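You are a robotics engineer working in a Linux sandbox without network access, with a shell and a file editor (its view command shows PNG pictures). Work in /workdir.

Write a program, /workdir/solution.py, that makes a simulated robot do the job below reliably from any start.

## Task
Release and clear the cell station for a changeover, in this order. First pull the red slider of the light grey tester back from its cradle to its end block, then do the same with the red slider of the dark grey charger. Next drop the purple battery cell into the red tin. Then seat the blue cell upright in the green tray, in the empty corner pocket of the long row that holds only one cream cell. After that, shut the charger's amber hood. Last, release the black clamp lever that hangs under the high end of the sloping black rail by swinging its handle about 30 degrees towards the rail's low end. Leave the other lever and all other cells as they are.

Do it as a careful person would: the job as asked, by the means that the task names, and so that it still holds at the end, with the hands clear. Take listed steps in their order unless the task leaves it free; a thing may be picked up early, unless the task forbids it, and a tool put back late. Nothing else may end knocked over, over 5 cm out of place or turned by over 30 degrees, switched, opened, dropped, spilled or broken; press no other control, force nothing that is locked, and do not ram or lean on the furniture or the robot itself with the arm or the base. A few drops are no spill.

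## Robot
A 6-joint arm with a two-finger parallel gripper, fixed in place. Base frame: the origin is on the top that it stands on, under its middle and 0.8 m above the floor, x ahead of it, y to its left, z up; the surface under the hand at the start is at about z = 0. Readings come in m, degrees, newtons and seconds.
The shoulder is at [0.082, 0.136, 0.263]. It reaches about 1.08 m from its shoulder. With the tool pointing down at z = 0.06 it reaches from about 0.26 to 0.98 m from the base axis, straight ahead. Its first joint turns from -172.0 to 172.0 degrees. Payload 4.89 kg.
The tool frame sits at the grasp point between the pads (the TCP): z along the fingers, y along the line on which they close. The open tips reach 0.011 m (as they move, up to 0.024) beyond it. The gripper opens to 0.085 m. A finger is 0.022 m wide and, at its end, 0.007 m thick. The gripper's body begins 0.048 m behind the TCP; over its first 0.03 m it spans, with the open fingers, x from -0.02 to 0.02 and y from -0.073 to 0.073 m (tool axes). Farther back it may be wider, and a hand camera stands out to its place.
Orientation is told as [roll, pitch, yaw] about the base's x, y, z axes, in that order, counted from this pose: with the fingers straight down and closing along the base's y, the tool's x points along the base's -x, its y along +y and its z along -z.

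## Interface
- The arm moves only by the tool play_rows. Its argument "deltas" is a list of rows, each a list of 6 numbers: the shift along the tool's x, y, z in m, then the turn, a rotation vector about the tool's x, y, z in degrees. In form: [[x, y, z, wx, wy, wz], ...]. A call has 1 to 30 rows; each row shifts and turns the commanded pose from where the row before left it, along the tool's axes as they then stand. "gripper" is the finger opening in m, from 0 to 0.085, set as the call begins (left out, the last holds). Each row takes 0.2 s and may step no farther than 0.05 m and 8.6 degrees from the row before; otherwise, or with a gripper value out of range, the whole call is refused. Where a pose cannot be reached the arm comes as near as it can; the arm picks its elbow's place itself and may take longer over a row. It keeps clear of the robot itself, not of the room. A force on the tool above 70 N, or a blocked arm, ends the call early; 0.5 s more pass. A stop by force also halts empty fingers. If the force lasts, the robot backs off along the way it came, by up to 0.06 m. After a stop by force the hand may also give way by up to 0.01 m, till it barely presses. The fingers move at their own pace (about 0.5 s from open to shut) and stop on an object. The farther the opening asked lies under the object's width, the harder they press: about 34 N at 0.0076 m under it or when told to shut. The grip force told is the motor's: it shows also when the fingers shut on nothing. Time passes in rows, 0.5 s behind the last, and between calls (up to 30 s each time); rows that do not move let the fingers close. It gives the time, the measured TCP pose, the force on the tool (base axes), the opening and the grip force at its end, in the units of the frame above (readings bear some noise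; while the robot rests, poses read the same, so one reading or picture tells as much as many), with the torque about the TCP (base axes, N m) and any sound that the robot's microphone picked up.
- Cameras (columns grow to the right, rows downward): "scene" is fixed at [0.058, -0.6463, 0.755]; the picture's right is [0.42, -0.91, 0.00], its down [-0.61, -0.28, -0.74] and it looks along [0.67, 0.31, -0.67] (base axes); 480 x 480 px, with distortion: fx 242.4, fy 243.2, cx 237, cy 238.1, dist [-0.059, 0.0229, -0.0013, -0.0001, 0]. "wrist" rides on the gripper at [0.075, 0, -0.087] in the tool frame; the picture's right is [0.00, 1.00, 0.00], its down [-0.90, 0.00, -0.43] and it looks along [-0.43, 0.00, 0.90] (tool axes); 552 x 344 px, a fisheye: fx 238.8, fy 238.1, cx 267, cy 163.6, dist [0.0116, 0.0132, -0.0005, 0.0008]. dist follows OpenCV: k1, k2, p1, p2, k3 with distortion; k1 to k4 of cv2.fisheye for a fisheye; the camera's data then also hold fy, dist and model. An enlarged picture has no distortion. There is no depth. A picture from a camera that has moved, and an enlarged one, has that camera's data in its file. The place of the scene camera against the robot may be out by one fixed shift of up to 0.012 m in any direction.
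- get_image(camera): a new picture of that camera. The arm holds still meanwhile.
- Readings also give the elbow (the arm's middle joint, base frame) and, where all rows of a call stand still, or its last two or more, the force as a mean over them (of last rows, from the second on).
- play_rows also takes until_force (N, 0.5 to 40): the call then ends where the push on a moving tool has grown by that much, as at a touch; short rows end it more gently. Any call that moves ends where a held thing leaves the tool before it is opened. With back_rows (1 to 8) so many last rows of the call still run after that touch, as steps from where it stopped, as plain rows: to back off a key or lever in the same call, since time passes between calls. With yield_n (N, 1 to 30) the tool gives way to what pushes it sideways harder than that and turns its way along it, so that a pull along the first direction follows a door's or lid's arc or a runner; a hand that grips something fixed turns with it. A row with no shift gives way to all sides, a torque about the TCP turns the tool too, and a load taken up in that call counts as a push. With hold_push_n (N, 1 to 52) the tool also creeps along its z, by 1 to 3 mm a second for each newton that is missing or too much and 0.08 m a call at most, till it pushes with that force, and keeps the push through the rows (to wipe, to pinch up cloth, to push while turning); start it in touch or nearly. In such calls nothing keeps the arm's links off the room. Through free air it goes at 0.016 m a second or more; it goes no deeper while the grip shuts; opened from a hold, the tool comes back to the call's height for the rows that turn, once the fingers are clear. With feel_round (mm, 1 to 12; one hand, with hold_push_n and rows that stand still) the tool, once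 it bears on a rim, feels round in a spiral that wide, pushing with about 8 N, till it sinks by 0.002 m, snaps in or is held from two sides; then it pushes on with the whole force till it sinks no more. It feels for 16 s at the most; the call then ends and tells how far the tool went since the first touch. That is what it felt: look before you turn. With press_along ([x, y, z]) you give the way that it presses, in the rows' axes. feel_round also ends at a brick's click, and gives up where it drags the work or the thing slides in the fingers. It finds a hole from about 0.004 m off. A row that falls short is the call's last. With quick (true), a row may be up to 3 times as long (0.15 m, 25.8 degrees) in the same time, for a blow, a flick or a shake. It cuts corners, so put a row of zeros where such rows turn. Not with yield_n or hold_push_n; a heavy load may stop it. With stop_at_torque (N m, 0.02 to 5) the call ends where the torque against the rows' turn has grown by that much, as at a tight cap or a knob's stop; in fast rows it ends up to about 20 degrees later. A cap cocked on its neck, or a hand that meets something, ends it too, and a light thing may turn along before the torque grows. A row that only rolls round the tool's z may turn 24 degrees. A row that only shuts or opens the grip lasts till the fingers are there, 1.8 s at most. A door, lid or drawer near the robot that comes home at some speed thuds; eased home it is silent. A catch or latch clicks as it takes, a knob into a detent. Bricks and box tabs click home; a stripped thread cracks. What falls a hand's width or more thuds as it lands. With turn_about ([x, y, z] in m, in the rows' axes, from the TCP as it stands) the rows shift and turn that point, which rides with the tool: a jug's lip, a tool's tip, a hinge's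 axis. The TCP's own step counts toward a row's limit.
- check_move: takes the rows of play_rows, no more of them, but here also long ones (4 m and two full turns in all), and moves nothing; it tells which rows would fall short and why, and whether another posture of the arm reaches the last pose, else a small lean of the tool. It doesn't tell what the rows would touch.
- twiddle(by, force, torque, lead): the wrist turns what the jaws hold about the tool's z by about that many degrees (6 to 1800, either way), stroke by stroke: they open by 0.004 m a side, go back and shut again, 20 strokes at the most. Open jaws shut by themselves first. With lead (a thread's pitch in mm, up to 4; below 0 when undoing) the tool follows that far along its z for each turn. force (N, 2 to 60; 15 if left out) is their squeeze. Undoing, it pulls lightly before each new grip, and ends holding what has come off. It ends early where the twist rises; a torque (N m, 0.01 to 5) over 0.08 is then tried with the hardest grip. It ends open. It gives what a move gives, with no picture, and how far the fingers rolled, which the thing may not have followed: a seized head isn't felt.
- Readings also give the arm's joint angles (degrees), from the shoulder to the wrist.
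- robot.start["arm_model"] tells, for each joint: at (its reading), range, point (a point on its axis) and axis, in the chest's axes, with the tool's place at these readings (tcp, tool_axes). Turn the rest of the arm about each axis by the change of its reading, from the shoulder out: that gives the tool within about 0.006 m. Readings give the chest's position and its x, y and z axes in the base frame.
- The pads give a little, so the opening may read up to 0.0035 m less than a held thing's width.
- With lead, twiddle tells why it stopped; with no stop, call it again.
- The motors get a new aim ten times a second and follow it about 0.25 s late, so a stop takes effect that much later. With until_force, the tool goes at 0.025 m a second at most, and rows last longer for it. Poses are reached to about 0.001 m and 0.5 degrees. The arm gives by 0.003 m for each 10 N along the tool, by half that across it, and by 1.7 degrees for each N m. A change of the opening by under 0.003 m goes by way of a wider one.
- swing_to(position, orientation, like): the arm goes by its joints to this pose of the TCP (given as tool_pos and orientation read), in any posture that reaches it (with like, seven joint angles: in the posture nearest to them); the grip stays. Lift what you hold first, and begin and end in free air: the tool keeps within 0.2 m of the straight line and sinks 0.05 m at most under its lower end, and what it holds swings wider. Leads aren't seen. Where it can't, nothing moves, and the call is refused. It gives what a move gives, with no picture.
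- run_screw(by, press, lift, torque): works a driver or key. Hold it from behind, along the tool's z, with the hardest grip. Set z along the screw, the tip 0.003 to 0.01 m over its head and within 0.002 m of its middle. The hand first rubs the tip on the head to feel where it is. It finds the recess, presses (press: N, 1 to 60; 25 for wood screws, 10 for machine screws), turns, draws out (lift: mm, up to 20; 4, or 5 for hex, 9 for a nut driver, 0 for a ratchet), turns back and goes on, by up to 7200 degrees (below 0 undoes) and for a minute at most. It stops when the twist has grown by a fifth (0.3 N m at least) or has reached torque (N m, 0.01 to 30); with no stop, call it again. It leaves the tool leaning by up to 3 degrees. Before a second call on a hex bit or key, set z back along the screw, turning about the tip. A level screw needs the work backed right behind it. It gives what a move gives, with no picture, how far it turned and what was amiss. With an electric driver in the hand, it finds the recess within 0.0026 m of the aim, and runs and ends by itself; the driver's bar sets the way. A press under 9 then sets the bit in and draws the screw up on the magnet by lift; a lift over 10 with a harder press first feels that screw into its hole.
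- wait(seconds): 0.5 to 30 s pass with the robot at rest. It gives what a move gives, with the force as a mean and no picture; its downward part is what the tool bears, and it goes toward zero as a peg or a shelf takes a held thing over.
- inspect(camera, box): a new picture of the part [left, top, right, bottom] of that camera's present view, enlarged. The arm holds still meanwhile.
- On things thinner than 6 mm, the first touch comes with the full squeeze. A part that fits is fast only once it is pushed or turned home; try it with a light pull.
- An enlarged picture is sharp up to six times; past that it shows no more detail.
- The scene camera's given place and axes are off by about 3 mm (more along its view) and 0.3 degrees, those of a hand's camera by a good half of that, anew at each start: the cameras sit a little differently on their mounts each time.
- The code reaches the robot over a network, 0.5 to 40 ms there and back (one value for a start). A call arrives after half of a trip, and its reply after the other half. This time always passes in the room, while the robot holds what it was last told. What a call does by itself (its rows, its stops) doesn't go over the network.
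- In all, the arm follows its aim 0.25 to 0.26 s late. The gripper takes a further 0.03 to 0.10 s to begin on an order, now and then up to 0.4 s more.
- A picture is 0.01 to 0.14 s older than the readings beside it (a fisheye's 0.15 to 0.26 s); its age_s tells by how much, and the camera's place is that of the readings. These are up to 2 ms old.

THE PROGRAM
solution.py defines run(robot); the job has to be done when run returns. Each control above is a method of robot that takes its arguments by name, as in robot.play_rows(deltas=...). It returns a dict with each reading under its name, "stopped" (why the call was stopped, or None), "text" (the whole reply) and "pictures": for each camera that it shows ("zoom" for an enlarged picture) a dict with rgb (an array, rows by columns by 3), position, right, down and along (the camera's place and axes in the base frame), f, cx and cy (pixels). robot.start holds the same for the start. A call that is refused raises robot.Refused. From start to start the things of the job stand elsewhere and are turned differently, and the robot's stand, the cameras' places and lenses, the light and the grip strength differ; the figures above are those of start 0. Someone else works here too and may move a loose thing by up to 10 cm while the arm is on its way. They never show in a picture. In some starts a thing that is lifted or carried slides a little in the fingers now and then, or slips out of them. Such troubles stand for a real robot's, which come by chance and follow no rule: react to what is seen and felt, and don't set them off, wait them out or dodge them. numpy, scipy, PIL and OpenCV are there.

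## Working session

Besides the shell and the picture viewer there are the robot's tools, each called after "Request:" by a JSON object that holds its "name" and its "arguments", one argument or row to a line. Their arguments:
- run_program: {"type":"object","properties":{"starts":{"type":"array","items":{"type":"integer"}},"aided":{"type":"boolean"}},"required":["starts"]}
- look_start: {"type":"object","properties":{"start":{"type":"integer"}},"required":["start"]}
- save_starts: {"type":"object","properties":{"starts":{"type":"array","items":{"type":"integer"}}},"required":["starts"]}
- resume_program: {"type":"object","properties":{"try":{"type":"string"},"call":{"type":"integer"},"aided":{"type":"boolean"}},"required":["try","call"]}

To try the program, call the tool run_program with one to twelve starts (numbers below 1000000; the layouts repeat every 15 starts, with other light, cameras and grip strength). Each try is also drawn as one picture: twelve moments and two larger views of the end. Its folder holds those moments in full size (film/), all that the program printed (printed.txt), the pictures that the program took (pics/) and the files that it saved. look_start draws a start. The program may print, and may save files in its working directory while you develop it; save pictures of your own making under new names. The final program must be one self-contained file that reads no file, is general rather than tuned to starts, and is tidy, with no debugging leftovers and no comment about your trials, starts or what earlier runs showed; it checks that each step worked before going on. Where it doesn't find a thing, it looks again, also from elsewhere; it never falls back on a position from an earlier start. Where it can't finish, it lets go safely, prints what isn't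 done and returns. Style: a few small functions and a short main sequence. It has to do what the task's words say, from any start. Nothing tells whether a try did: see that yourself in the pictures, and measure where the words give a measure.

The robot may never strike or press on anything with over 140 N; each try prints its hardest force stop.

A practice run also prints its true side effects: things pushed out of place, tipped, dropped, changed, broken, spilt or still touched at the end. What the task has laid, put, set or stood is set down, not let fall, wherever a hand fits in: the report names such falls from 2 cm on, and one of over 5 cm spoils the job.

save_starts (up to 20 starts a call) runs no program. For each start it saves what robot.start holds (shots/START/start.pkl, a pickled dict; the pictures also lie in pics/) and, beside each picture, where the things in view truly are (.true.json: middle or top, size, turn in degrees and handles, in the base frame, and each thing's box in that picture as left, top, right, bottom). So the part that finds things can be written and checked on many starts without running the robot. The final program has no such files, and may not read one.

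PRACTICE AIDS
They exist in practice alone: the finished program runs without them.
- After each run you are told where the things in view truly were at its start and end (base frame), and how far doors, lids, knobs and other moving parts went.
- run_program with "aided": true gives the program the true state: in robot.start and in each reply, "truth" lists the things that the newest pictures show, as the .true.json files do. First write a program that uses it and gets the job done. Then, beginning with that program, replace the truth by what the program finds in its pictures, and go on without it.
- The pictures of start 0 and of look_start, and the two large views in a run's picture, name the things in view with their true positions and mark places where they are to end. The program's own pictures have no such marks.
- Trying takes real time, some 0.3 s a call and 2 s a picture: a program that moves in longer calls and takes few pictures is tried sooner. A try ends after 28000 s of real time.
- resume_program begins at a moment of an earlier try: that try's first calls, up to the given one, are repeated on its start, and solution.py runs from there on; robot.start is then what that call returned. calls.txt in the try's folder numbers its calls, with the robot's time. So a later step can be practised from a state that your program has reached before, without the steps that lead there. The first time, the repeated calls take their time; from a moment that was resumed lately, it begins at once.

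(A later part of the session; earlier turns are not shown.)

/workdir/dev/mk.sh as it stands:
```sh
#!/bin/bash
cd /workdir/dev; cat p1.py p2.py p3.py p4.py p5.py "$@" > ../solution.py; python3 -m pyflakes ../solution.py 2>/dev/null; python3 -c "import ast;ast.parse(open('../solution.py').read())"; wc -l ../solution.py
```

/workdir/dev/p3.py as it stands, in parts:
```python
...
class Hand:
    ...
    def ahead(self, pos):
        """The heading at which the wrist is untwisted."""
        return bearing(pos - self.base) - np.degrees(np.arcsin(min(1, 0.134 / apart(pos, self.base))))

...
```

```bash
cd /workdir/dev; cat p5.py dbg.py; ls ../runs
```

```text
# ---- The steps

def pull_slider(hand, name):
    hand.grip(OPEN)
    now = start = sight_slider(hand, name)
    for _ in range(3):
        knob = np.r_[now[:2], KNOB_HEIGHT]
        ways = [way_to(knob - 0.017 * rot[:, 2], rot, 0.04) for rot in hand.all_round(knob, (0, 10, -10))]
        outside, (pos, _) = needed(hand.choose(ways), "there is no way to the slider")
        hand.travel(*outside)
        hand.feel(pos)
        hand.grip(0.01)
        at_end = hand.gap > 0.012 and hand.feel(hand.aim[0] + 0.022 * X, 10, 0.002)
        hand.grip(OPEN)
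        hand.back_off(0.04)
        now = sight_slider(hand, name)
        if at_end and now[0] - start[0] > SLIDER_TRAVEL - 0.0015:
            return
    raise Unfinished("the slider does not come to its end block")


def pick_up(hand, name):
    def plan(cell):
        hand.obstacles.pop(name, None)
        if abs(cell[4]) < 45:
            return hand.choose([way_to(cell[:3] + 0.029 * UP, rot, 0.07) for rot in hand.all_round(cell, (0, 20, 35, -20))])
        return hand.choose([way_to(cell[:3] + 0.013 * UP, facing(cell[3] + side), 0.09) for side in (0, 180)])

    for _ in range(3):
        hand.grip(OPEN)
        cell, (outside, (pos, _)), _ = close_in(hand, name, plan, 0.09, {"purple cell", "blue cell"} - {name})
        hand.move(*outside)
        if not hand.feel(pos, 4):
            hand.grip(0)
            if hand.gap > 1.5 * CELL_RADIUS:
                axis = (placed(UP, cell) - cell[:3]) @ hand.rot
                hand.held = np.r_[(cell[:3] - hand.pos) @ hand.rot * [1, 0, 1], 0, np.degrees(np.arctan2(axis[0], axis[2]))]
                hand.taken_at = hand.aim
                del hand.seen[name]
                hand.move(hand.aim[0] + 0.03 * UP)
                return
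            hand.grip(OPEN)
        hand.move(*outside)
    raise Unfinished(f"the {name} cannot be gripped")


def over_tin(hand):
    def plan(tin):
        hand.obstacles.pop("tin", None)
        load = np.zeros(3) if hand.held is None else hand.held[:3]
        way = hand.choose([way_to(tin[:3] - rot @ load * [0.5, 0.5, 0] + 0.085 * UP, rot, above=0.105)
                           for rot in hand.all_round(tin, (0, 15))])
        hand.avoid("tin", placed(TIN, tin))
        return way

    return close_in(hand, "tin", plan, 0.11)


def put_in_tin(hand):
    for _ in range(3):
        _, (outside, (pos, _)), _ = over_tin(hand)
        hand.move(*outside)
        hand.feel(pos - 0.025 * UP, 4)
        if hand.pos[2] < TIN_HEIGHT + 0.01:
            hand.grip(0.034)
        hand.move(*outside)
        if hand.held is None:
            return
    raise Unfinished("the cell does not go into the tin")


def is_in_tin(hand):
    tin, _, view = over_tin(hand)
    return any(apart(place, tin) < TIN_RADIUS for _, place in patches(view, "purple", 0.03, 0.015, 0.095))


def over_tray(hand):
    def plan(tray):
        turns = [facing(tray[3] + side, lean) for side in (0, 180) for lean in (0, 12, 24)]
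        return hand.choose([way_to(tray[:3] + TRAY_TOP * UP - rot @ [0.045, 0, 0.16], rot) for rot in turns])

    tray, _, view = close_in(hand, "tray", plan, 0.13)
    return tray, see_empty(view, tray), view


def see_held(hand, colour):
    """Brings the held cell's pose up to date from a picture."""
    view = hand.look(hand.pos + hand.rot @ hand.held[:3], 0.06)
    fits = (fit(in_frame(view, hand.pos, hand.rot), outline, CELL, hand.held, [0.003, 0.003, 0.002, 0.01, 0.3])
            for outline, _ in patches(view, colour, (hand.pos + hand.rot @ hand.held[:3])[2], 0.02, 0.13))
    pose = best_fit(fits, 2)
    if pose is not None:
        hand.held = pose
    return view


def put_in_tray(hand):
    def foot():
        return placed(-CELL_LENGTH / 2 * UP, hand.held)

    def is_seated():
        return (hand.pos + hand.rot @ foot())[2] < TRAY_TOP / 2

    for _ in range(4):
        tray, empty, _ = over_tray(hand)
        pockets = placed(POCKETS, tray)
        corners = [pockets[row, end] for row in (0, 1) for end in (0, 3) if empty[row].sum() == 3 and empty[row, end]]
        if len(corners) != 1:
            continue
        hand.avoid("tray", np.vstack([pocket + CELL + 0.012 * UP for pocket in pockets[~empty]]))
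        floor = np.r_[corners[0][:2], POCKET_FLOOR]
        ways = [way_to(floor - rot @ foot(), rot, above=0.085) for rot in hand.all_round(floor, [wrap(180 - hand.held[4])])]
        outside, (pos, rot) = needed(hand.choose(ways), "there is no way to the pocket")
        hand.travel(*outside)
        hand.move(pos + 0.04 * UP)
        again = see_tray(hand.look(tray[:3] + TRAY_TOP * UP, 0.14))
        if again is not None and apart(again, tray) < 0.008:
            rim = see_rim(see_held(hand, "blue"), tray, corners[0])
            hand.move(rim + 0.01 * UP - hand.rot @ foot())
            hand.feel(hand.aim[0] - 0.042 * UP, 4, 0.003)
            if not is_seated():
                hand.follow([hand.aim] * 5, hold_push_n=8, feel_round=5, press_along=(-UP @ hand.rot).tolist())
            if is_seated():
                hand.grip(OPEN)
                hand.back_off(0.06)
                return
        hand.move(*outside)
    raise Unfinished("the cell does not go into its pocket")


def is_in_tray(hand):
    tray, empty, view = over_tray(hand)
    showing = np.r_[ring(CELL_RADIUS), ring(CELL_RADIUS, POCKET_FLOOR + CELL_LENGTH - TRAY_TOP)]
    cell = best_fit((fit(view, outline, showing, [*place[:2], TRAY_TOP, 0, 0], [0.1, 0.1, 2e-4, 0.01, 0.01])
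                     for outline, place in patches(view, "blue", 0.05, 0.015, 0.08)), 1.8)
    pockets = placed(POCKETS, tray)
    return cell is not None and any(apart(cell, pockets[row, end]) < 0.008 and empty[row, 1:3].all()
                                    for row in (0, 1) for end in (0, 3))


def deliver(hand, name, put, arrived):
    for _ in range(4):
        try:
            pick_up(hand, name)
            put(hand)
        except Slipped:
            print(f"The {name} slipped out of the fingers.")
            hand.grip(OPEN)
        if arrived(hand):
            return
    raise Unfinished(f"the {name} does not stay where it belongs")


def on_handle(angle, lean, behind=0.0):
    """The pose in which the fingers lie on both sides of the hood's handle."""
    rot = facing(0, lean, 68 - 0.75 * angle)
    return hood_handle(angle) - (0.015 + behind) * rot[:, 2], rot


def sight_hood(hand):
    for offset in (0, 0.04, -0.03):
        above = hood_handle(0) + [0.04, 0.02 + offset, 0.15]
        way = hand.choose([way_to(above, facing(0, lean)) for lean in (0, -20, -35)])
        if way is not None:
            hand.travel(*way[0])
            angle = see_hood(hand.look(hood_handle(40), 0.09))
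            if angle is not None:
                return angle
    raise Unfinished("the hood's handle is not to be seen")


def shut_hood(hand):
    angle = sight_hood(hand)
    for _ in range(3):
        lean = needed(next((lean for lean in (0, -20, -35, -45) if hand.reaches(
            [on_handle(angle, lean, 0.06), on_handle(angle / 2, lean), on_handle(-8, lean, 0.06)])), None), "there is no way to the hood")
        hand.grip(0.03)
        hand.travel(*on_handle(angle, lean, 0.06))
        hand.feel(on_handle(angle, lean)[0])
        hand.grip(0.016)
        hand.follow([on_handle(a, lean) for a in np.linspace(angle, min(angle, 8), 20)])
        home = hand.follow([on_handle(a, lean) for a in np.arange(min(angle, 7), -9, -0.7)], until_force=5)
        hand.move(hand.aim[0] + 0.001 * UP - 0.05 * hand.rot[:, 2])
        angle = sight_hood(hand)
        if home and angle < 5:
            return
    raise Unfinished("the hood does not stay shut")


def release_lever(hand):
    rot = facing(40, 60)
    beside = lever_tip(0) + [-0.026, 0.01, 0.008]
    stands = [(lever_tip(0) + [-0.07, -0.155, 0.07], facing(50, 55)), (beside - 0.13 * rot[:, 2], rot)]

    def sight(order):
        hand.grip(0.085)
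        views = []
        for pose in order:
            hand.travel(*pose)
            views.append(hand.look((LEVER_HUB + lever_tip(16)) / 2, 0.08))
        return needed(see_lever(views), "the lever is not to be seen")

    before, shift = sight(stands)
    for _ in range(3):
        hand.travel(*stands[1])
        hand.grip(0)
        if not hand.feel(beside + shift * X - TIP * rot[:, 2], 5, 0.01):
            hand.feel(hand.aim[0] + [0.058, 0, 0.008], 14, 0.003)
            hand.move(hand.aim[0] - [0.012, 0, 0.002])
        hand.move(*stands[1])
        if sight(stands[::-1])[0] - before >= 26:
            return
    raise Unfinished("the lever does not swing far enough")


def let_go(hand):
    """Sets a held cell back where it was taken and draws the hand away."""
    with suppress(Unfinished, Slipped):
        if hand.held is not None:
            pos, rot = hand.taken_at
            hand.travel(pos + 0.03 * UP, rot)
            hand.feel(pos - 0.01 * UP, 4)
    with suppress(Unfinished):
        hand.grip(OPEN)
        if hand.pos[2] < 0.2:
            hand.back_off(0.07)


STEPS = [("find the station", find_station),
         ("pull back the tester's slider", lambda hand: pull_slider(hand, "tester")),
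         ("pull back the charger's slider", lambda hand: pull_slider(hand, "charger")),
         ("drop the purple cell into the tin", lambda hand: deliver(hand, "purple cell", put_in_tin, is_in_tin)),
         ("seat the blue cell in the tray", lambda hand: deliver(hand, "blue cell", put_in_tray, is_in_tray)),
         ("shut the hood", shut_hood),
         ("release the lever", release_lever)]


def run(robot):
    hand = Hand(robot)
    for index, (_, step) in enumerate(STEPS):
        try:
            step(hand)
        except (Unfinished, robot.Refused) as trouble:
            let_go(hand)
            print(f"Stopped: {trouble}. Not done: " + "; ".join(name for name, _ in STEPS[index:]) + ".")
            return
    print("All steps are done.")


# ---------------- development logging (not part of the final program)
import pickle, time, traceback
np.set_printoptions(suppress=True, precision=1, linewidth=220)
_LOG = open('log.txt', 'w'); _DATA = []; _T = {}; _H = []
def L(*a):
    print(*[np.round(x, 2) if isinstance(x, float) else x for x in a], file=_LOG, flush=True)
def _P(p):
    return None if p is None else np.r_[1000 * np.asarray(p)[:3], np.asarray(p)[3:]]
class _Spy:
    def __init__(self, robot):
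        self.r = robot; self.start = robot.start; self.Refused = robot.Refused; self.n = 0
        for t in robot.start.get('truth') or []: _T[t['name']] = t
    def __getattr__(self, name):
        def call(**kw):
            r = getattr(self.r, name)(**kw); self.n += 1
            for t in r.get('truth') or []: _T[t['name']] = t
            if name in ('play_rows', 'wait'):
                h = _H[0]; p = (r['tool_pos'] - h.origin) @ h.axes
                heard = [l for l in r['text'].split('\n') if 'heard' in l or 'felt' in l or 'feel' in l]
                L(f'  #{self.n} t{r["clock"]:.0f}', len(kw.get('deltas', [])), {k: v for k, v in kw.items() if k not in ('deltas','press_along')} or '', _P(p), 'e', _P(p - _G[0]), 'F', np.array(r['wrist_force']) @ h.axes, 'g', r['finger_gap'], 'j', round(r['joint angles'][0]), round(r['joint angles'][-1]), (r['stopped'] or '').replace('the force on the tool changed by as much as was asked; the commanded pose now lies on the row\'s line, as far along as the tool got', 'touch'), *heard)
            if name == 'check_move' and 'every row' not in r['text']: L('  check no', r['text'][:110].replace('\n', ' '))
            return r
        return call
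def _truth(name):
    h = _H[0]
    key = {'purple cell': 'purple returned cell', 'blue cell': 'blue returned cell', 'tin': 'red reject tin', 'tray': 'green finished tray pocket one', 'tester': 'red tester probe', 'charger': 'red charger probe'}[name]
    t = _T.get(key)
    if t is None: return None
    p = (np.array(t.get('centre', t.get('top'))) - h.origin) @ h.axes
    return p + ([0.019, 0.057, 0] if name == 'tray' else 0)
def _wrap(name, show):
    f = globals()[name]
    def g(*a, **k):
        r = f(*a, **k); show(r, *a); return r
    globals()[name] = g
_bf = best_fit; _M = [0]
def best_fit(fits, limit):
    fits = list(fits); _M[0] = float(min([f[0] for f in fits], default=-1)); return _bf(fits, limit)
def _obs(r, hand, name, view):
    t = _truth(name)
    L('obs', name, _P(r), 'misfit', _M[0], '' if t is None else f'truth {_P(t)}' if r is None else f'err {_P(r[:3] - t)}')
_wrap('observe', _obs)
_wrap('see_slider', lambda r, v, near: L('slider', _P(r), _M[0]))
_wrap('see_hood', lambda r, v: L('hood', r))
_wrap('see_lever', lambda r, v: L('lever', r))
_wrap('see_empty', lambda r, *a: L('empty', r.astype(int).tolist(), _M[0]))
_wrap('see_rim', lambda r, v, t, p: L('rim', _P(r), 'shift', _P(r - p), '' if _truth('tray') is None else _P(r - _truth('tray') + [0.019, 0.057, 0])))
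_wrap('see_held', lambda r, h, c: L('held', _P(h.held), _M[0], '' if _truth(c + ' cell') is None else ('truth', _P((_truth(c + ' cell') - h.pos) @ h.rot), _T[c + ' returned cell'].get('tilt'))))
_wrap('spot_station', lambda r, h: L('spot', _P(r[0]), bearing(r[1][:, 0])))
_wrap('pick_up', lambda r, h, n: L('picked', _P(h.held)))
_wrap('find_station', lambda r, h: L('station', _P(h.origin), bearing(h.axes[:, 0]), 'mount', _P(h.mount_error), 'tester', _P(_truth('tester')), 'charger', _P(_truth('charger'))))
STEPS[0] = (STEPS[0][0], find_station)
_look = Hand.look
def _look2(self, point, radius, camera='wrist'):
    v = _look(self, point, radius, camera)
    who = traceback.extract_stack()[-2].name
    _DATA.append(dict(tag=f'{len(_DATA)} {who}', view={**v, 'rgb': np.uint8(np.clip(v['rgb'] * 255, 0, 255))}, pos=self.pos, rot=self.rot, held=self.held, T=dict(_T), origin=self.origin, axes=self.axes))
    L(f' look {len(_DATA) - 1} {who} {camera}')
    return v
Hand.look = _look2
_init = Hand.__init__
def _init2(self, robot):
    _H[:] = [self]; _init(self, robot)
Hand.__init__ = _init2
_choose = Hand.choose
def _choose2(self, *a):
    w = _choose(self, *a); r = w and w[1]
    L(' choose', *([None] if r is None else (_P(r[0]), 'head', round(bearing(r[1][:, 1]) - 90), 'lean', round(float(np.degrees(np.arcsin((r[1][:, 2] @ np.cross(r[1][:, 1], UP)))))), 'room', round(1000 * min(self.clearances(p, r[1], OPEN).min() for p in np.linspace(w[0][0], r[0], 9))))))
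    return w
Hand.choose = _choose2
_follow = Hand.follow; _G = [np.zeros(3)]
def _follow2(self, poses, **k):
    _G[0] = poses[-1][0]; return _follow(self, poses, **k)
Hand.follow = _follow2
_run = run
def run(robot):
    t = time.process_time()
    try:
        _run(_Spy(robot))
    finally:
        L('cpu', time.process_time() - t)
        pickle.dump(_DATA, open('data.pkl', 'wb'))
002_start14
003_start14
004_start14
005_start14
006_start0
006_start2
006_start4
006_start8
007_start2
008_start2
011_start0
012_start0
013_start0
013_start2
```

```bash
cd /workdir/dev; sed -i 's/return bearing(pos - self.base) - np.degrees/return bearing(pos[:3] - self.base) - np.degrees/' p3.py; ./mk.sh dbg.py; cat ../runs/013_start2/log.txt | cut -c1-170
```

```text
868 ../solution.py
 look 0 spot_station scene
 look 1 spot_station scene
 look 2 spot_station scene
spot [ 272.7 -730.     0. ] -45.06
 look 3 survey scene
obs tray None misfit -1.0 truth [130.9  75.8   3. ]
obs blue cell [-158.9  -95.4   35.     0.    -0. ] misfit 0.66 err [-0.1  4.2 -0. ]
obs purple cell [-227.1 -246.3   35.     0.    -0. ] misfit 0.17 err [-0.5  3.2 -0. ]
obs tin None misfit -1.0 truth [-64.4 237.1  48. ]
 look 4 survey scene
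obs tray [132.8  80.3  -0.   -0.4   0. ] misfit 1.49 err [ 1.9  4.5 -3. ]
obs tin None misfit -1.0 truth [-64.4 237.1  48. ]
 look 5 survey scene
obs tin [-62.2 243.3  -0.   -0.   -0. ] misfit 0.47 err [  2.2   6.2 -48. ]
  #7 t3 5  [-316.6  369.7  421.5] e [ 0.4  0.3 -0.7] F [-0.4  0.4 -0.4] g 0.09 j -67 -67 
 choose [ 30.9  27.  168.8] head 41 lean -20 room 84
  #9 t7 17  [ 30.2  26.1 174.5] e [-0.7 -0.9 -0.5] F [-0.2 -0.1  0.8] g 0.09 j -75 -70 
  #10 t8 4  [ 30.9  26.2 169.3] e [-0.  -0.8  0.5] F [ 0.  -0.6 -0.7] g 0.09 j -75 -70 
 look 6 sight_slider wrist
slider [-0.7 -6.2 56.   0.1  0. ] 0.69
 choose [-19.8 -35.9 168.8] head -119 lean -20 room 84
  #13 t10 4  [ 30.9  27.1 174.7] e [ 0.   0.3 -0.3] F [ 0.4 -0.6 -0.4] g 0.09 j -75 -70 
  #14 t16 30  [-19.4 -35.7 174.6] e [ 0.4  0.3 -0.4] F [ 0.4 -0.1  0.4] g 0.09 j -93 70 
  #15 t18 4  [-19.7 -36.5 168.8] e [ 0.1 -0.6  0. ] F [-0.6  0.4 -0.4] g 0.09 j -93 70 
 look 7 sight_slider wrist
slider [-2.8 -3.3 56.  -0.   0. ] 0.68
  check no would fall short: row 3, 4, 5 (row 3: the arm would meet the robot's body; short by 0.03 m and 0.0 degrees; no
 choose [-270.   -39.3  168.8] head -59 lean -20 room 52
  #19 t19 4  [-19.3 -35.9 175.1] e [0.5 0.1 0.1] F [ 0.1  0.4 -0.1] g 0.09 j -93 70 
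  #20 t23 13  [-269.9  -39.5  174.8] e [ 0.1 -0.2 -0.2] F [ 0.7  0.8 -0.1] g 0.09 j -104 0 
  #21 t24 4  [-269.7  -39.5  168.3] e [ 0.3 -0.2 -0.5] F [-0.4  0.2  0.4] g 0.09 j -104 0 
 look 8 sight_slider wrist
slider [-292.4   -8.5   56.     0.2    0. ] 0.83
station [ 268.4 -732.2    0. ] -45.08 mount [ 0.5 -1.7  0. ] tester [-0.4 -0.1 56. ] charger [-291.   -4.   56.]
  #23 t25 1 {'gripper': 0.042} [-268.2  -35.   168.3] e [ 0.2 -0.1 -0.3] F [ 0.4  1.3 -0.1] g 0.04 j -104 0 
 choose [-16.8 -37.4 168.8] head -114 lean -20 room 84
  #25 t27 4  [-268.3  -35.   174.2] e [ 0.  -0.1 -0.8] F [-0.2 -0.2 -0.7] g 0.04 j -104 0 
  #26 t30 13  [-15.9 -36.6 174.8] e [ 0.9  0.8 -0.2] F [ 0.  -0.4  0.1] g 0.04 j -93 65 
  #27 t31 4  [-16.6 -38.  167.8] e [ 0.2 -0.6 -1. ] F [ 0.3 -0.3  0.3] g 0.04 j -93 65 
 look 9 sight_slider wrist
slider [ 0.1  0.4 56.   0.3  0. ] 0.67
 choose [ 0.1  0.4 93. ] head -9 lean 0 room 8
  #30 t33 4  [-16.9 -37.8 174.6] e [-0.1 -0.2 -0.4] F [-0.8  0.1 -0.8] g 0.04 j -93 65 
  #31 t38 21  [ -0.2   0.4 175. ] e [-0.3 -0.1 -0. ] F [0.4 0.4 0.3] g 0.04 j -84 -30 
  #32 t39 5  [ -0.    0.7 133. ] e [-0.1  0.2 -0. ] F [-0.4 -0.6 -0.4] g 0.04 j -84 -30 
  #33 t42 12 {'until_force': 5} [-0.2  0.9 92.8] e [-0.4  0.4 -0.2] F [-0.4 -0.1  0.6] g 0.04 j -84 -30 
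  #34 t44 1 {'gripper': 0.01} [-0.2  0.6 93.1] e [-0.3  0.   0.1] F [-0.   0.1 -0.5] g 0.02 j -84 -30 
  #35 t47 15 {'until_force': 10} [12.8  0.5 93.2] e [-9.2 -0.1  0.2] F [-0.2 -0.6 -0.7] g 0.02 j -84 -29 stopped in row 12: touch
  #36 t48 1 {'gripper': 0.042} [12.7  0.5 93.2] e [-0.1  0.1  0. ] F [-1.3 -0.2  0. ] g 0.04 j -84 -29 
  #37 t49 5  [ 12.7   0.4 132.9] e [-0.2 -0.2 -0.3] F [0.1 0.  0. ] g 0.04 j -84 -29 
 choose [-16.8 -37.4 168.8] head -114 lean -20 room 84
  #39 t51 5  [ 12.5   0.5 174.2] e [-0.4 -0.1 -0.8] F [-0.8  0.6 -0.3] g 0.04 j -84 -29 
  #40 t56 21  [-16.7 -36.9 174.9] e [ 0.1  0.5 -0.1] F [ 0.1  0.1 -0.5] g 0.04 j -93 65 
  #41 t57 4  [-16.7 -37.  168.7] e [ 0.1  0.4 -0.1] F [-0.4 -0.6  0.3] g 0.04 j -93 65 
 look 10 sight_slider wrist
slider [13.3  0.  56.   0.3  0. ] 1.51
  #43 t58 1 {'gripper': 0.042} [-16.7 -37.  168.8] e [0.  0.3 0.1] F [ 0.8  0.  -0.4] g 0.04 j -93 65 
 choose [-270.2  -39.4  168.8] head -60 lean -20 room 52
  #45 t59 4  [-16.9 -37.8 175.4] e [-0.1 -0.5  0.4] F [0.1 0.6 0.3] g 0.04 j -93 65 
  #46 t62 12  [-270.8  -39.7  173.8] e [-0.6 -0.3 -1.2] F [-0.4 -0.9  0.1] g 0.04 j -105 0 
  #47 t63 4  [-270.8  -38.9  168.3] e [-0.6  0.5 -0.5] F [-0.5 -0.4  0.7] g 0.04 j -105 0 
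 look 11 sight_slider wrist
slider [-291.    -4.    56.     0.2    0. ] 0.86
 choose [-291.    -6.9   92.7] head -90 lean -10 room 7
  #50 t66 9  [-290.4  -13.1  132.4] e [0.5 0.8 0.3] F [0.1 1.3 0.5] g 0.04 j -107 27 
  #51 t69 12 {'until_force': 5} [-290.4   -6.4   92.2] e [ 0.6  0.5 -0.5] F [-0.3  0.1 -0.3] g 0.04 j -107 27 
  #52 t70 1 {'gripper': 0.01} [-290.1   -6.5   92.5] e [ 0.8  0.3 -0.1] F [ 4.2 -1.8 -0.5] g 0.02 j -107 28 
  #53 t73 15 {'until_force': 10} [-277.5   -6.9   92.4] e [-8.8 -0.2 -0.2] F [-0.5 -1.1  0. ] g 0.02 j -106 29 stopped in row 12: touch
  #54 t74 1 {'gripper': 0.042} [-277.5   -6.9   92.3] e [ 0.   0.  -0.1] F [ 0.  -0.4 -0.2] g 0.04 j -106 29 
  #55 t76 5  [-277.2  -13.7  131.7] e [ 0.   0.1 -0.1] F [0.1 0.5 0.6] g 0.04 j -106 28 
 choose [-270.2  -39.4  168.8] head -60 lean -20 room 52
  #57 t78 9  [-269.9  -39.2  168.7] e [ 0.3  0.2 -0.1] F [-0.5  0.2  0.5] g 0.04 j -105 0 
 look 12 sight_slider wrist
slider None 2.96
 choose [-282.5  -18.4  174.8] head -60 lean -8 room 35
  #60 t80 5  [-282.4  -17.5  174.9] e [0.2 0.9 0.1] F [ 0.3 -0.4  0.4] g 0.04 j -105 0 
 look 13 sight_slider wrist
slider None 2.3
 choose [-293.8    6.1  175.5] head -75 lean 5 room 20
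  #63 t82 7  [-294.6    6.2  175.8] e [-0.8  0.1  0.3] F [ 0.5 -0.1  0.4] g 0.04 j -104 16 
 look 14 sight_slider wrist
slider [-279.    -2.1   56.    -0.2   -0. ] 0.89
  #65 t83 1 {'gripper': 0.042} [-294.7    6.1  175.7] e [-0.7  0.   0.1] F [ 0.1 -0.2  0.1] g 0.04 j -104 16 
cpu 4.06
```

Request:
{"name": "run_program", "arguments": {
  "starts": [0,2],
  "aided": true
}}

```text
start 0: the program ran to its end; ended at 217 s after 152 calls; force stops 0; side effects: none; picture: runs/014_start0/film.png
truly, at the start (base frame, m): red tester probe middle [0.707, -0.328, 0.056], slid to 0.013 (shut 0.0, open 0.013); red charger probe middle [0.416, -0.332, 0.056], slid to 0.013 (shut 0.0, open 0.013); purple returned cell middle [0.864, -0.483, 0.035], turned -2.0 degrees; red reject tin middle [0.761, -0.045, 0.048], turned 154.0 degrees; blue returned cell middle [0.55, -0.435, 0.035], turned 0.0 degrees; green finished tray pocket one top [0.821, -0.317, 0.003], turned 0.0 degrees; amber charger hood middle [0.377, -0.268, 0.093], turned to 80.0 degrees (shut 0.0, open 80.0); left black clamp lever middle [1.014, -0.05, 0.209], turned to -0.0 degrees (shut 0.0, open 32.0)
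truly, at the end (base frame, m): red tester probe middle [0.72, -0.328, 0.056], slid to 0.0001 (shut 0.0, open 0.013); red charger probe middle [0.429, -0.332, 0.056], slid to 0.0001 (shut 0.0, open 0.013); purple returned cell middle [0.746, -0.045, 0.039], turned 33.0 degrees; red reject tin middle [0.761, -0.045, 0.048], turned 154.0 degrees; blue returned cell middle [0.817, -0.314, 0.038], turned 19.0 degrees; green finished tray pocket one top [0.816, -0.314, 0.003], turned -2.0 degrees; amber charger hood middle [0.377, -0.332, 0.073], turned to -0.0 degrees (shut 0.0, open 80.0); left black clamp lever middle [1.025, -0.05, 0.213], turned to 32.0 degrees (shut 0.0, open 32.0); new cell middle [0.933, -0.258, 0.038], turned -141.0 degrees; new cell middle [0.971, -0.258, 0.038], turned 136.0 degrees; new cell middle [0.933, -0.296, 0.038], turned -20.0 degrees; new cell middle [0.971, -0.296, 0.038], turned -176.0 degrees; labelled cell middle [0.858, -0.201, 0.038], turned -48.0 degrees; labelled cell middle [0.857, -0.239, 0.038], turned -73.0 degrees; new cell middle [1.009, -0.296, 0.038], turned -9.0 degrees; black infeed tray middle [0.99, -0.277, 0.013], turned 0.0 degrees
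truly, parts that move: red tester probe slides from 0 (shut) to 13 (open) mm: 13 at the start, 0.1 to 13 on the way, 0.1 at the end; red charger probe slides from 0 (shut) to 13 (open) mm: 13 at the start, 0.1 to 13 on the way, 0.1 at the end; amber charger hood turns from 0 (shut) to 80 (open) degrees: 80 at the start, -0 to 80 on the way, -0 at the end; left black clamp lever turns from 0 (shut) to 32 (open) degrees: -0 at the start, -0 to 32 on the way, 32 at the end; green test button slides from 0 (shut) to 3 (open) mm: -0 at the start, -0 to -0 on the way, -0 at the end; orange charge button slides from 0 (shut) to 3 (open) mm: -0 at the start, -0 to -0 on the way, -0 at the end; black charge dial turns from 0 (shut) to 90 (open) degrees: 0 at the start, 0 to 0 on the way, 0 at the end; charger contact pin slides from 0 (shut) to 4 (open) mm: -0 at the start, -0 to -0 on the way, -0 at the end
All steps are done.

start 2: the program ran to its end; ended at 206 s after 151 calls; force stops 0; side effects: none; picture: runs/014_start2/film.png
truly, at the start (base frame, m): red tester probe middle [0.268, -0.732, 0.056], slid to 0.013 (shut 0.0, open 0.013); red charger probe middle [0.06, -0.529, 0.056], slid to 0.013 (shut 0.0, open 0.013); purple returned cell middle [-0.064, -0.746, 0.035], turned -90.0 degrees; red reject tin middle [0.395, -0.517, 0.048], turned -176.0 degrees; blue returned cell middle [0.09, -0.688, 0.035], turned -45.0 degrees; green finished tray pocket one top [0.365, -0.796, 0.003], turned -45.0 degrees; amber charger hood middle [0.077, -0.456, 0.093], turned to 80.0 degrees (shut 0.0, open 80.0); left black clamp lever middle [0.682, -0.752, 0.209], turned to -0.0 degrees (shut 0.0, open 32.0)
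truly, at the end (base frame, m): red charger probe middle [0.069, -0.538, 0.056], slid to -0.0 (shut 0.0, open 0.013); purple returned cell middle [0.395, -0.516, 0.039], turned -50.0 degrees; red reject tin middle [0.395, -0.517, 0.048], turned -176.0 degrees; blue returned cell middle [0.365, -0.796, 0.038], turned -54.0 degrees; green finished tray pocket one top [0.365, -0.796, 0.003], turned -45.0 degrees; amber charger hood middle [0.032, -0.502, 0.073], turned to -0.0 degrees (shut 0.0, open 80.0); left black clamp lever middle [0.69, -0.76, 0.213], turned to 32.0 degrees (shut 0.0, open 32.0); new cell middle [0.486, -0.833, 0.038], turned 174.0 degrees; new cell middle [0.513, -0.86, 0.038], turned 91.0 degrees; new cell middle [0.459, -0.86, 0.038], turned -65.0 degrees; new cell middle [0.486, -0.887, 0.038], turned 139.0 degrees; labelled cell middle [0.446, -0.769, 0.038], turned -116.0 degrees; new cell middle [0.513, -0.914, 0.038], turned -54.0 degrees; labelled cell middle [0.473, -0.742, 0.038], turned -91.0 degrees; black infeed tray middle [0.513, -0.887, 0.013], turned -45.0 degrees; new cell middle [0.54, -0.941, 0.038], turned -16.0 degrees
truly, parts that move: red tester probe slides from 0 (shut) to 13 (open) mm: 13 at the start, 0.2 to 13 on the way, 0.2 at the end; red charger probe slides from 0 (shut) to 13 (open) mm: 13 at the start, -0 to 13 on the way, -0 at the end; amber charger hood turns from 0 (shut) to 80 (open) degrees: 80 at the start, -0 to 80 on the way, -0 at the end; left black clamp lever turns from 0 (shut) to 32 (open) degrees: -0 at the start, -0 to 32 on the way, 32 at the end; green test button slides from 0 (shut) to 3 (open) mm: -0 at the start, -0 to -0 on the way, -0 at the end; tester contact pin slides from 0 (shut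) to 4 (open) mm: -0 at the start, -0 to -0 on the way, -0 at the end; orange charge button slides from 0 (shut) to 3 (open) mm: -0 at the start, -0 to -0 on the way, -0 at the end; black charge dial turns from 0 (shut) to 90 (open) degrees: 0 at the start, 0 to 0 on the way, 0 at the end
All steps are done.
```

```bash
cd /workdir/dev; sed -n '/look 12/,$p' ../runs/014_start0/log.txt | cut -c1-200
```

```text
 look 12 sight_slider wrist
slider [-279.2   -1.7   56.    -0.3    0. ] 0.85
  #62 t80 1 {'gripper': 0.042} [-292.6    5.6  174.4] e [ 1.  -0.3 -0.9] F [ 0.4  0.5 -0.3] g 0.04 j -58 16 
 choose [ 157.2 -153.9   64. ] head -39 lean 35 room 38
  #64 t84 15  [ 125.8 -128.   175.9] e [-0.3  0.6  0.9] F [-0.   0.7  0. ] g 0.04 j -39 0 
  #65 t85 5  [ 126.3 -127.6  122.4] e [0.2 1.  1.1] F [0.1 0.1 0.7] g 0.04 j -39 0 
 look 13 close_in wrist
obs blue cell None misfit -1.0 truth [-157.4 -106.5   35. ]
obs purple cell [ 156.6 -155.6   34.9   -0.    -0. ] misfit 0.48 err [-0.  -1.4 -0.1]
 choose [ 156.6 -155.6   63.9] head -39 lean 35 room 38
  #68 t87 4  [ 124.6 -129.8  120.6] e [-0.9  0.4 -0.6] F [ 0.5 -1.1  0.3] g 0.04 j -39 0 
  #69 t91 18 {'until_force': 4} [ 155.5 -155.4   65.5] e [-1.1  0.2  1.6] F [ 0.8  0.3 -0.3] g 0.04 j -39 0 
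  #70 t92 1 {'gripper': 0} [ 155.7 -155.8   65.3] e [-0.6 -0.3  1. ] F [-0.8 -0.4  1.2] g 0.02 j -39 0 
  #71 t93 4  [ 154.7 -154.6   94.7] e [-1.5  1.   0.2] F [-0.1 -0.3 -0.6] g 0.02 j -39 0 
picked [  16.9    0.    25.3    0.  -145.2]
 choose [ 61.3 297.2  85. ] head 76 lean 15 room 0
  #73 t95 6  [ 154.6 -156.9  173.2] e [-1.2 -1.5 -1.8] F [-0.6 -0.7  0.1] g 0.02 j -40 0 
  #74 t100 23  [ 61.5 297.6 190.5] e [0.2 0.4 0.5] F [ 0.3 -0.2 -0.2] g 0.02 j -19 -95 
 look 14 close_in wrist
obs tin [ 52.4 283.2   0.1  -0.   -0. ] misfit 0.39 err [ -0.8  -0.5 -47.9]
 choose [ 57.3 283.2  85.1] head 0 lean 15 room 3
  #77 t104 16  [ 58.8 282.5 191.1] e [ 1.5 -0.7  1. ] F [-0.8  0.7 -0.4] g 0.02 j -16 -16 
 look 15 close_in wrist
obs tin [ 54.1 283.5   0.   -0.   -0. ] misfit 1.02 err [  1.   -0.2 -48. ]
 choose [ 59.  283.5  85. ] head 0 lean 15 room 1
  #80 t106 4  [ 60.5 283.3 189.4] e [ 1.4 -0.2 -0.6] F [ 0.  -0.6 -0.4] g 0.02 j -16 -16 
  #81 t112 29 {'until_force': 4} [ 58.3 283.8  68.9] e [-0.8  0.3  8.9] F [-0.3  0.7  0.6] g 0.02 j -16 -16 stopped in row 28: touch
  #82 t113 0 {'seconds': 0.5} [ 58.3 283.8  68.9] e [-0.8  0.3  8.9] F [ 0.2 -0.9  1.8] g 0.02 j -16 -16 
  #83 t114 1 {'gripper': 0.034} [ 59.3 283.6  68.8] e [ 1.  -0.2 -0.1] F [ 0.1 -0.5  0.3] g 0.03 j -16 -16 
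  #84 t116 7  [ 62.4 283.4 188.9] e [ 3.3 -0.1 -1.1] F [ 0.4 -0.6  0. ] g 0.03 j -16 -16 
 choose [ 54.1 283.5  85. ] head 0 lean 15 room 5
  #86 t118 4  [ 55.4 285.  189.7] e [ 1.2  1.5 -0.3] F [-1.   0.2 -0.4] g 0.03 j -16 -16 
 look 16 close_in wrist
obs tin [ 54.2 284.1  -0.   -0.   -0. ] misfit 1.01 err [  1.1   0.4 -48. ]
 choose [ 54.2 284.1  85. ] head 0 lean 15 room 5
  #89 t119 1 {'gripper': 0.042} [ 55.4 285.  189.6] e [ 0.9  1.1 -0.3] F [-0.7  0.6  0. ] g 0.04 j -16 -16 
 choose [-158.5 -105.4   64. ] head -53 lean 0 room 44
  #91 t123 15  [-158.1 -106.3  175.4] e [ 0.4 -0.9  0.4] F [ 0.  -0.4 -0.6] g 0.04 j -53 0 
  #92 t124 5  [-159.5 -104.9  133.6] e [-1.   0.5 -0.4] F [ 0.5 -0.5  0.2] g 0.04 j -53 0 
 look 17 close_in wrist
obs purple cell None misfit -1.0 truth [ 38.2 283.7  39. ]
obs blue cell [-158.6 -105.7   34.9   -0.    -0. ] misfit 0.62 err [-1.2  0.9 -0.1]
 choose [-158.6 -105.7   63.9] head -53 lean 0 room 44
  #95 t126 4  [-158.8 -106.   133.7] e [-0.2 -0.4 -0.2] F [-0.5  0.8  0.3] g 0.04 j -54 0 
  #96 t130 17 {'until_force': 4} [-158.4 -106.1   63.2] e [ 0.2 -0.5 -0.7] F [-1.5  0.4 -0.1] g 0.04 j -54 0 
  #97 t131 1 {'gripper': 0} [-158.3 -106.    63.4] e [ 0.3 -0.3 -0.4] F [ 0.3 -0.7  0.2] g 0.02 j -54 0 
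  #98 t132 4  [-158.9 -105.1   94.4] e [-0.4  0.7  0.7] F [ 0.4 -0.3 -0.6] g 0.02 j -54 0 
picked [   0.6   -0.    28.5    0.  -179.8]
 choose [143.7  71.2 191.9] head 0 lean 12 room 56
  #100 t134 6  [-159.3 -105.5  175.6] e [-0.7  0.1  0.6] F [-0.8 -0.  -1.2] g 0.02 j -54 0 
  #101 t138 13  [142.   72.6 191.3] e [-1.7  1.4 -0.6] F [ 0.1  0.  -0.9] g 0.02 j -29 -28 
 look 18 close_in wrist
obs tray [132.4  67.   -0.    0.1   0. ] misfit 1.86 err [-0.1 -1.8 -3. ]
 choose [143.1  67.  191.9] head 0 lean 12 room 56
empty [[1, 1, 1, 0], [1, 1, 0, 0]] 1.86
 choose [114.2   9.4  66.5] head -32 lean 0 room 2
  #105 t140 9  [114.3   8.7 174. ] e [ 0.1 -0.8 -1. ] F [ 0.4 -0.6 -0.8] g 0.02 j -32 0 
  #106 t142 4  [114.5   9.2 152.7] e [ 0.3 -0.3  1.2] F [-0.5 -0.1 -0.1] g 0.02 j -32 0 
  #107 t143 5  [115.8   8.8 106.5] e [ 1.6 -0.7  0. ] F [-0.3 -0.6 -0.7] g 0.02 j -32 0 
 look 19 put_in_tray wrist
 look 20 see_held wrist
held [  -1.1   -1.    35.6    0.  -180.1] 1.31 ('truth', array([-0.6,  0.3, 29.5]), 1)
rim [112.2  11.4  26. ] shift [-1.3  1.5  0. ] [-1.3 -0.3 23. ]
  #110 t145 4  [111.8  13.1 106.1] e [ 0.   0.4 -0.5] F [ 0.2 -0.2 -0.4] g 0.02 j -32 0 
  #111 t147 17 {'until_force': 4} [111.2  12.5  90.4] e [-0.6 -0.3 26. ] F [ 0.5  0.9 -0.2] g 0.02 j -32 0 stopped in row 9: touch
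  #112 t148 0 {'seconds': 0.5} [111.2  12.5  90.4] e [-0.6 -0.3 26. ] F [0.9 0.1 0.5] g 0.02 j -32 0 
  #113 t154 5 {'hold_push_n': 8, 'feel_round': 5} [110.1  14.8  67.5] e [ -1.1   2.3 -22.9] F [ 0.1 -1.   0.8] g 0.02 j -32 0 stopped in row 5: it sank and bears again, or is held from two sides; the 
  #114 t155 0 {'seconds': 0.5} [110.1  14.8  67.5] e [ -1.1   2.3 -22.9] F [0.3 0.4 0.2] g 0.02 j -32 0 
  #115 t156 1 {'gripper': 0.042} [110.   14.8  67.4] e [-0.1 -0.  -0.1] F [-0.1 -0.2 -0.8] g 0.04 j -32 0 
  #116 t158 5  [110.1  14.1 127.4] e [-0.1 -0.9 -0.1] F [-0.2 -0.6 -0.1] g 0.04 j -32 0 
 choose [143.1  67.  191.9] head 0 lean 12 room 99
  #118 t159 5  [109.9  15.  174.7] e [-0.3  0.2 -0.3] F [-0.1  0.4 -1.1] g 0.04 j -32 0 
  #119 t161 9  [144.1  67.3 192.6] e [1.  0.3 0.7] F [0.1 0.4 0.2] g 0.04 j -29 -29 
 look 21 close_in wrist
obs tray [129.5  71.4  -0.   -1.4   0. ] misfit 1.27 err [ 2.  -0.4 -3. ]
 choose [140.2  71.1 191.9] head -1 lean 12 room 99
empty [[0, 1, 1, 0], [1, 1, 0, 0]] 1.27
 choose [-291.   -31.6  222.3] head 0 lean 0 room 70
  #123 t165 15  [-291.9  -32.7  222. ] e [-0.9 -1.1 -0.3] F [ 0.6 -0.2 -0.6] g 0.04 j -61 -61 
 look 22 sight_hood wrist
hood 79
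  #126 t167 1 {'gripper': 0.03} [-291.9  -32.6  221.7] e [-0.7 -0.7 -0.5] F [-0.6  0.1  0.5] g 0.03 j -61 -61 
  #127 t169 6  [-330.3   38.6  215.1] e [0.7 0.7 0.8] F [ 0.1 -0.5 -0.3] g 0.03 j -63 -63 
  #128 t172 16 {'until_force': 5} [-331.7   47.5  155.2] e [-0.7  0.4  0.2] F [-0.2  0.4  0.3] g 0.03 j -63 -63 
  #129 t173 1 {'gripper': 0.016} [-332.1   48.3  155. ] e [-0.9  1.1 -0. ] F [ 0.1 -0.6  0.6] g 0.02 j -63 -63 
  #130 t178 20  [-330.2  -59.3   91.5] e [ 0.8  0.8 -0.3] F [-0.2  0.4  0.4] g 0.02 j -74 -82 
  #131 t181 23 {'until_force': 5} [-330.5  -67.1   76.3] e [ 0.5  1.9 13.6] F [ 1. -1.  3.] g 0.02 j -74 -84 stopped in row 15: touch
  #132 t183 5  [-331.6 -113.6   93.3] e [-1.1  0.2 -1.9] F [-0.1 -1.1  0.3] g 0.02 j -75 -85 
 choose [-291.   -31.6  222.3] head 0 lean 0 room 70
  #134 t185 6  [-331.2 -114.2  174. ] e [-0.4 -0.5 -1. ] F [-0.2  0.3  0.4] g 0.02 j -75 -85 
  #135 t188 15  [-290.7  -32.1  222.2] e [ 0.3 -0.5 -0.1] F [ 0.5 -0.7 -0.1] g 0.02 j -61 -60 
 look 23 sight_hood wrist
hood -2
  #137 t190 1 {'gripper': 0.085} [-290.4  -32.2  221.8] e [ 0.5 -0.5 -0.5] F [-0.2  0.2  0. ] g 0.09 j -61 -60 
  #138 t194 17  [239.7 109.1 230.1] e [ 0.7 -1.9  2.6] F [-0.6  0.3  0.2] g 0.09 j -35 -82 
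 look 24 sight wrist
  #140 t196 6  [196.5 204.6 230.2] e [-0.3  0.9 -0.3] F [-1.5 -0.1  0.4] g 0.09 j -31 -56 
 look 25 sight wrist
lever (6, np.float64(-0.006))
  #142 t198 4  [196.8 204.4 230.4] e [-0.   0.7 -0.1] F [ 0.   0.  -0.1] g 0.09 j -31 -56 
  #143 t199 1 {'gripper': 0} [196.7 204.4 230.3] e [-0.1  0.5 -0.2] F [-0.   0.1 -0.6] g 0.0 j -31 -56 
  #144 t204 14 {'until_force': 5} [262.6 263.8 177.2] e [0.2 0.1 0.7] F [-1.1 -0.3 -0.2] g 0.0 j -25 -47 
  #145 t209 23 {'until_force': 14} [310.7 264.5 183.3] e [-9.8  0.7 -1.4] F [-2.2  0.6 -0.6] g 0.0 j -23 -45 stopped in row 21: touch
  #146 t210 4  [300.3 263.9 181.4] e [ 1.6 -0.6  0.1] F [ 0.6  0.5 -0.8] g 0.0 j -24 -46 
  #147 t212 7  [196.7 202.  231.7] e [-0.1 -1.7  1.2] F [-0.3 -0.7  0.2] g 0.0 j -32 -56 
  #148 t214 1 {'gripper': 0.085} [196.9 202.1 231.6] e [ 0.1 -1.2  0.8] F [-0.   1.  -0.8] g 0.09 j -32 -56 
  #149 t215 4  [195.9 203.9 230.5] e [-0.9  0.2 -0. ] F [-0.2  0.3  0.1] g 0.09 j -31 -56 
 look 26 sight wrist
  #151 t217 6  [238.3 110.6 226.8] e [-0.7 -0.4 -0.7] F [0.1 0.6 0.1] g 0.09 j -35 -81 
 look 27 sight wrist
lever (34, np.float64(-0.005))
cpu 8.78
```

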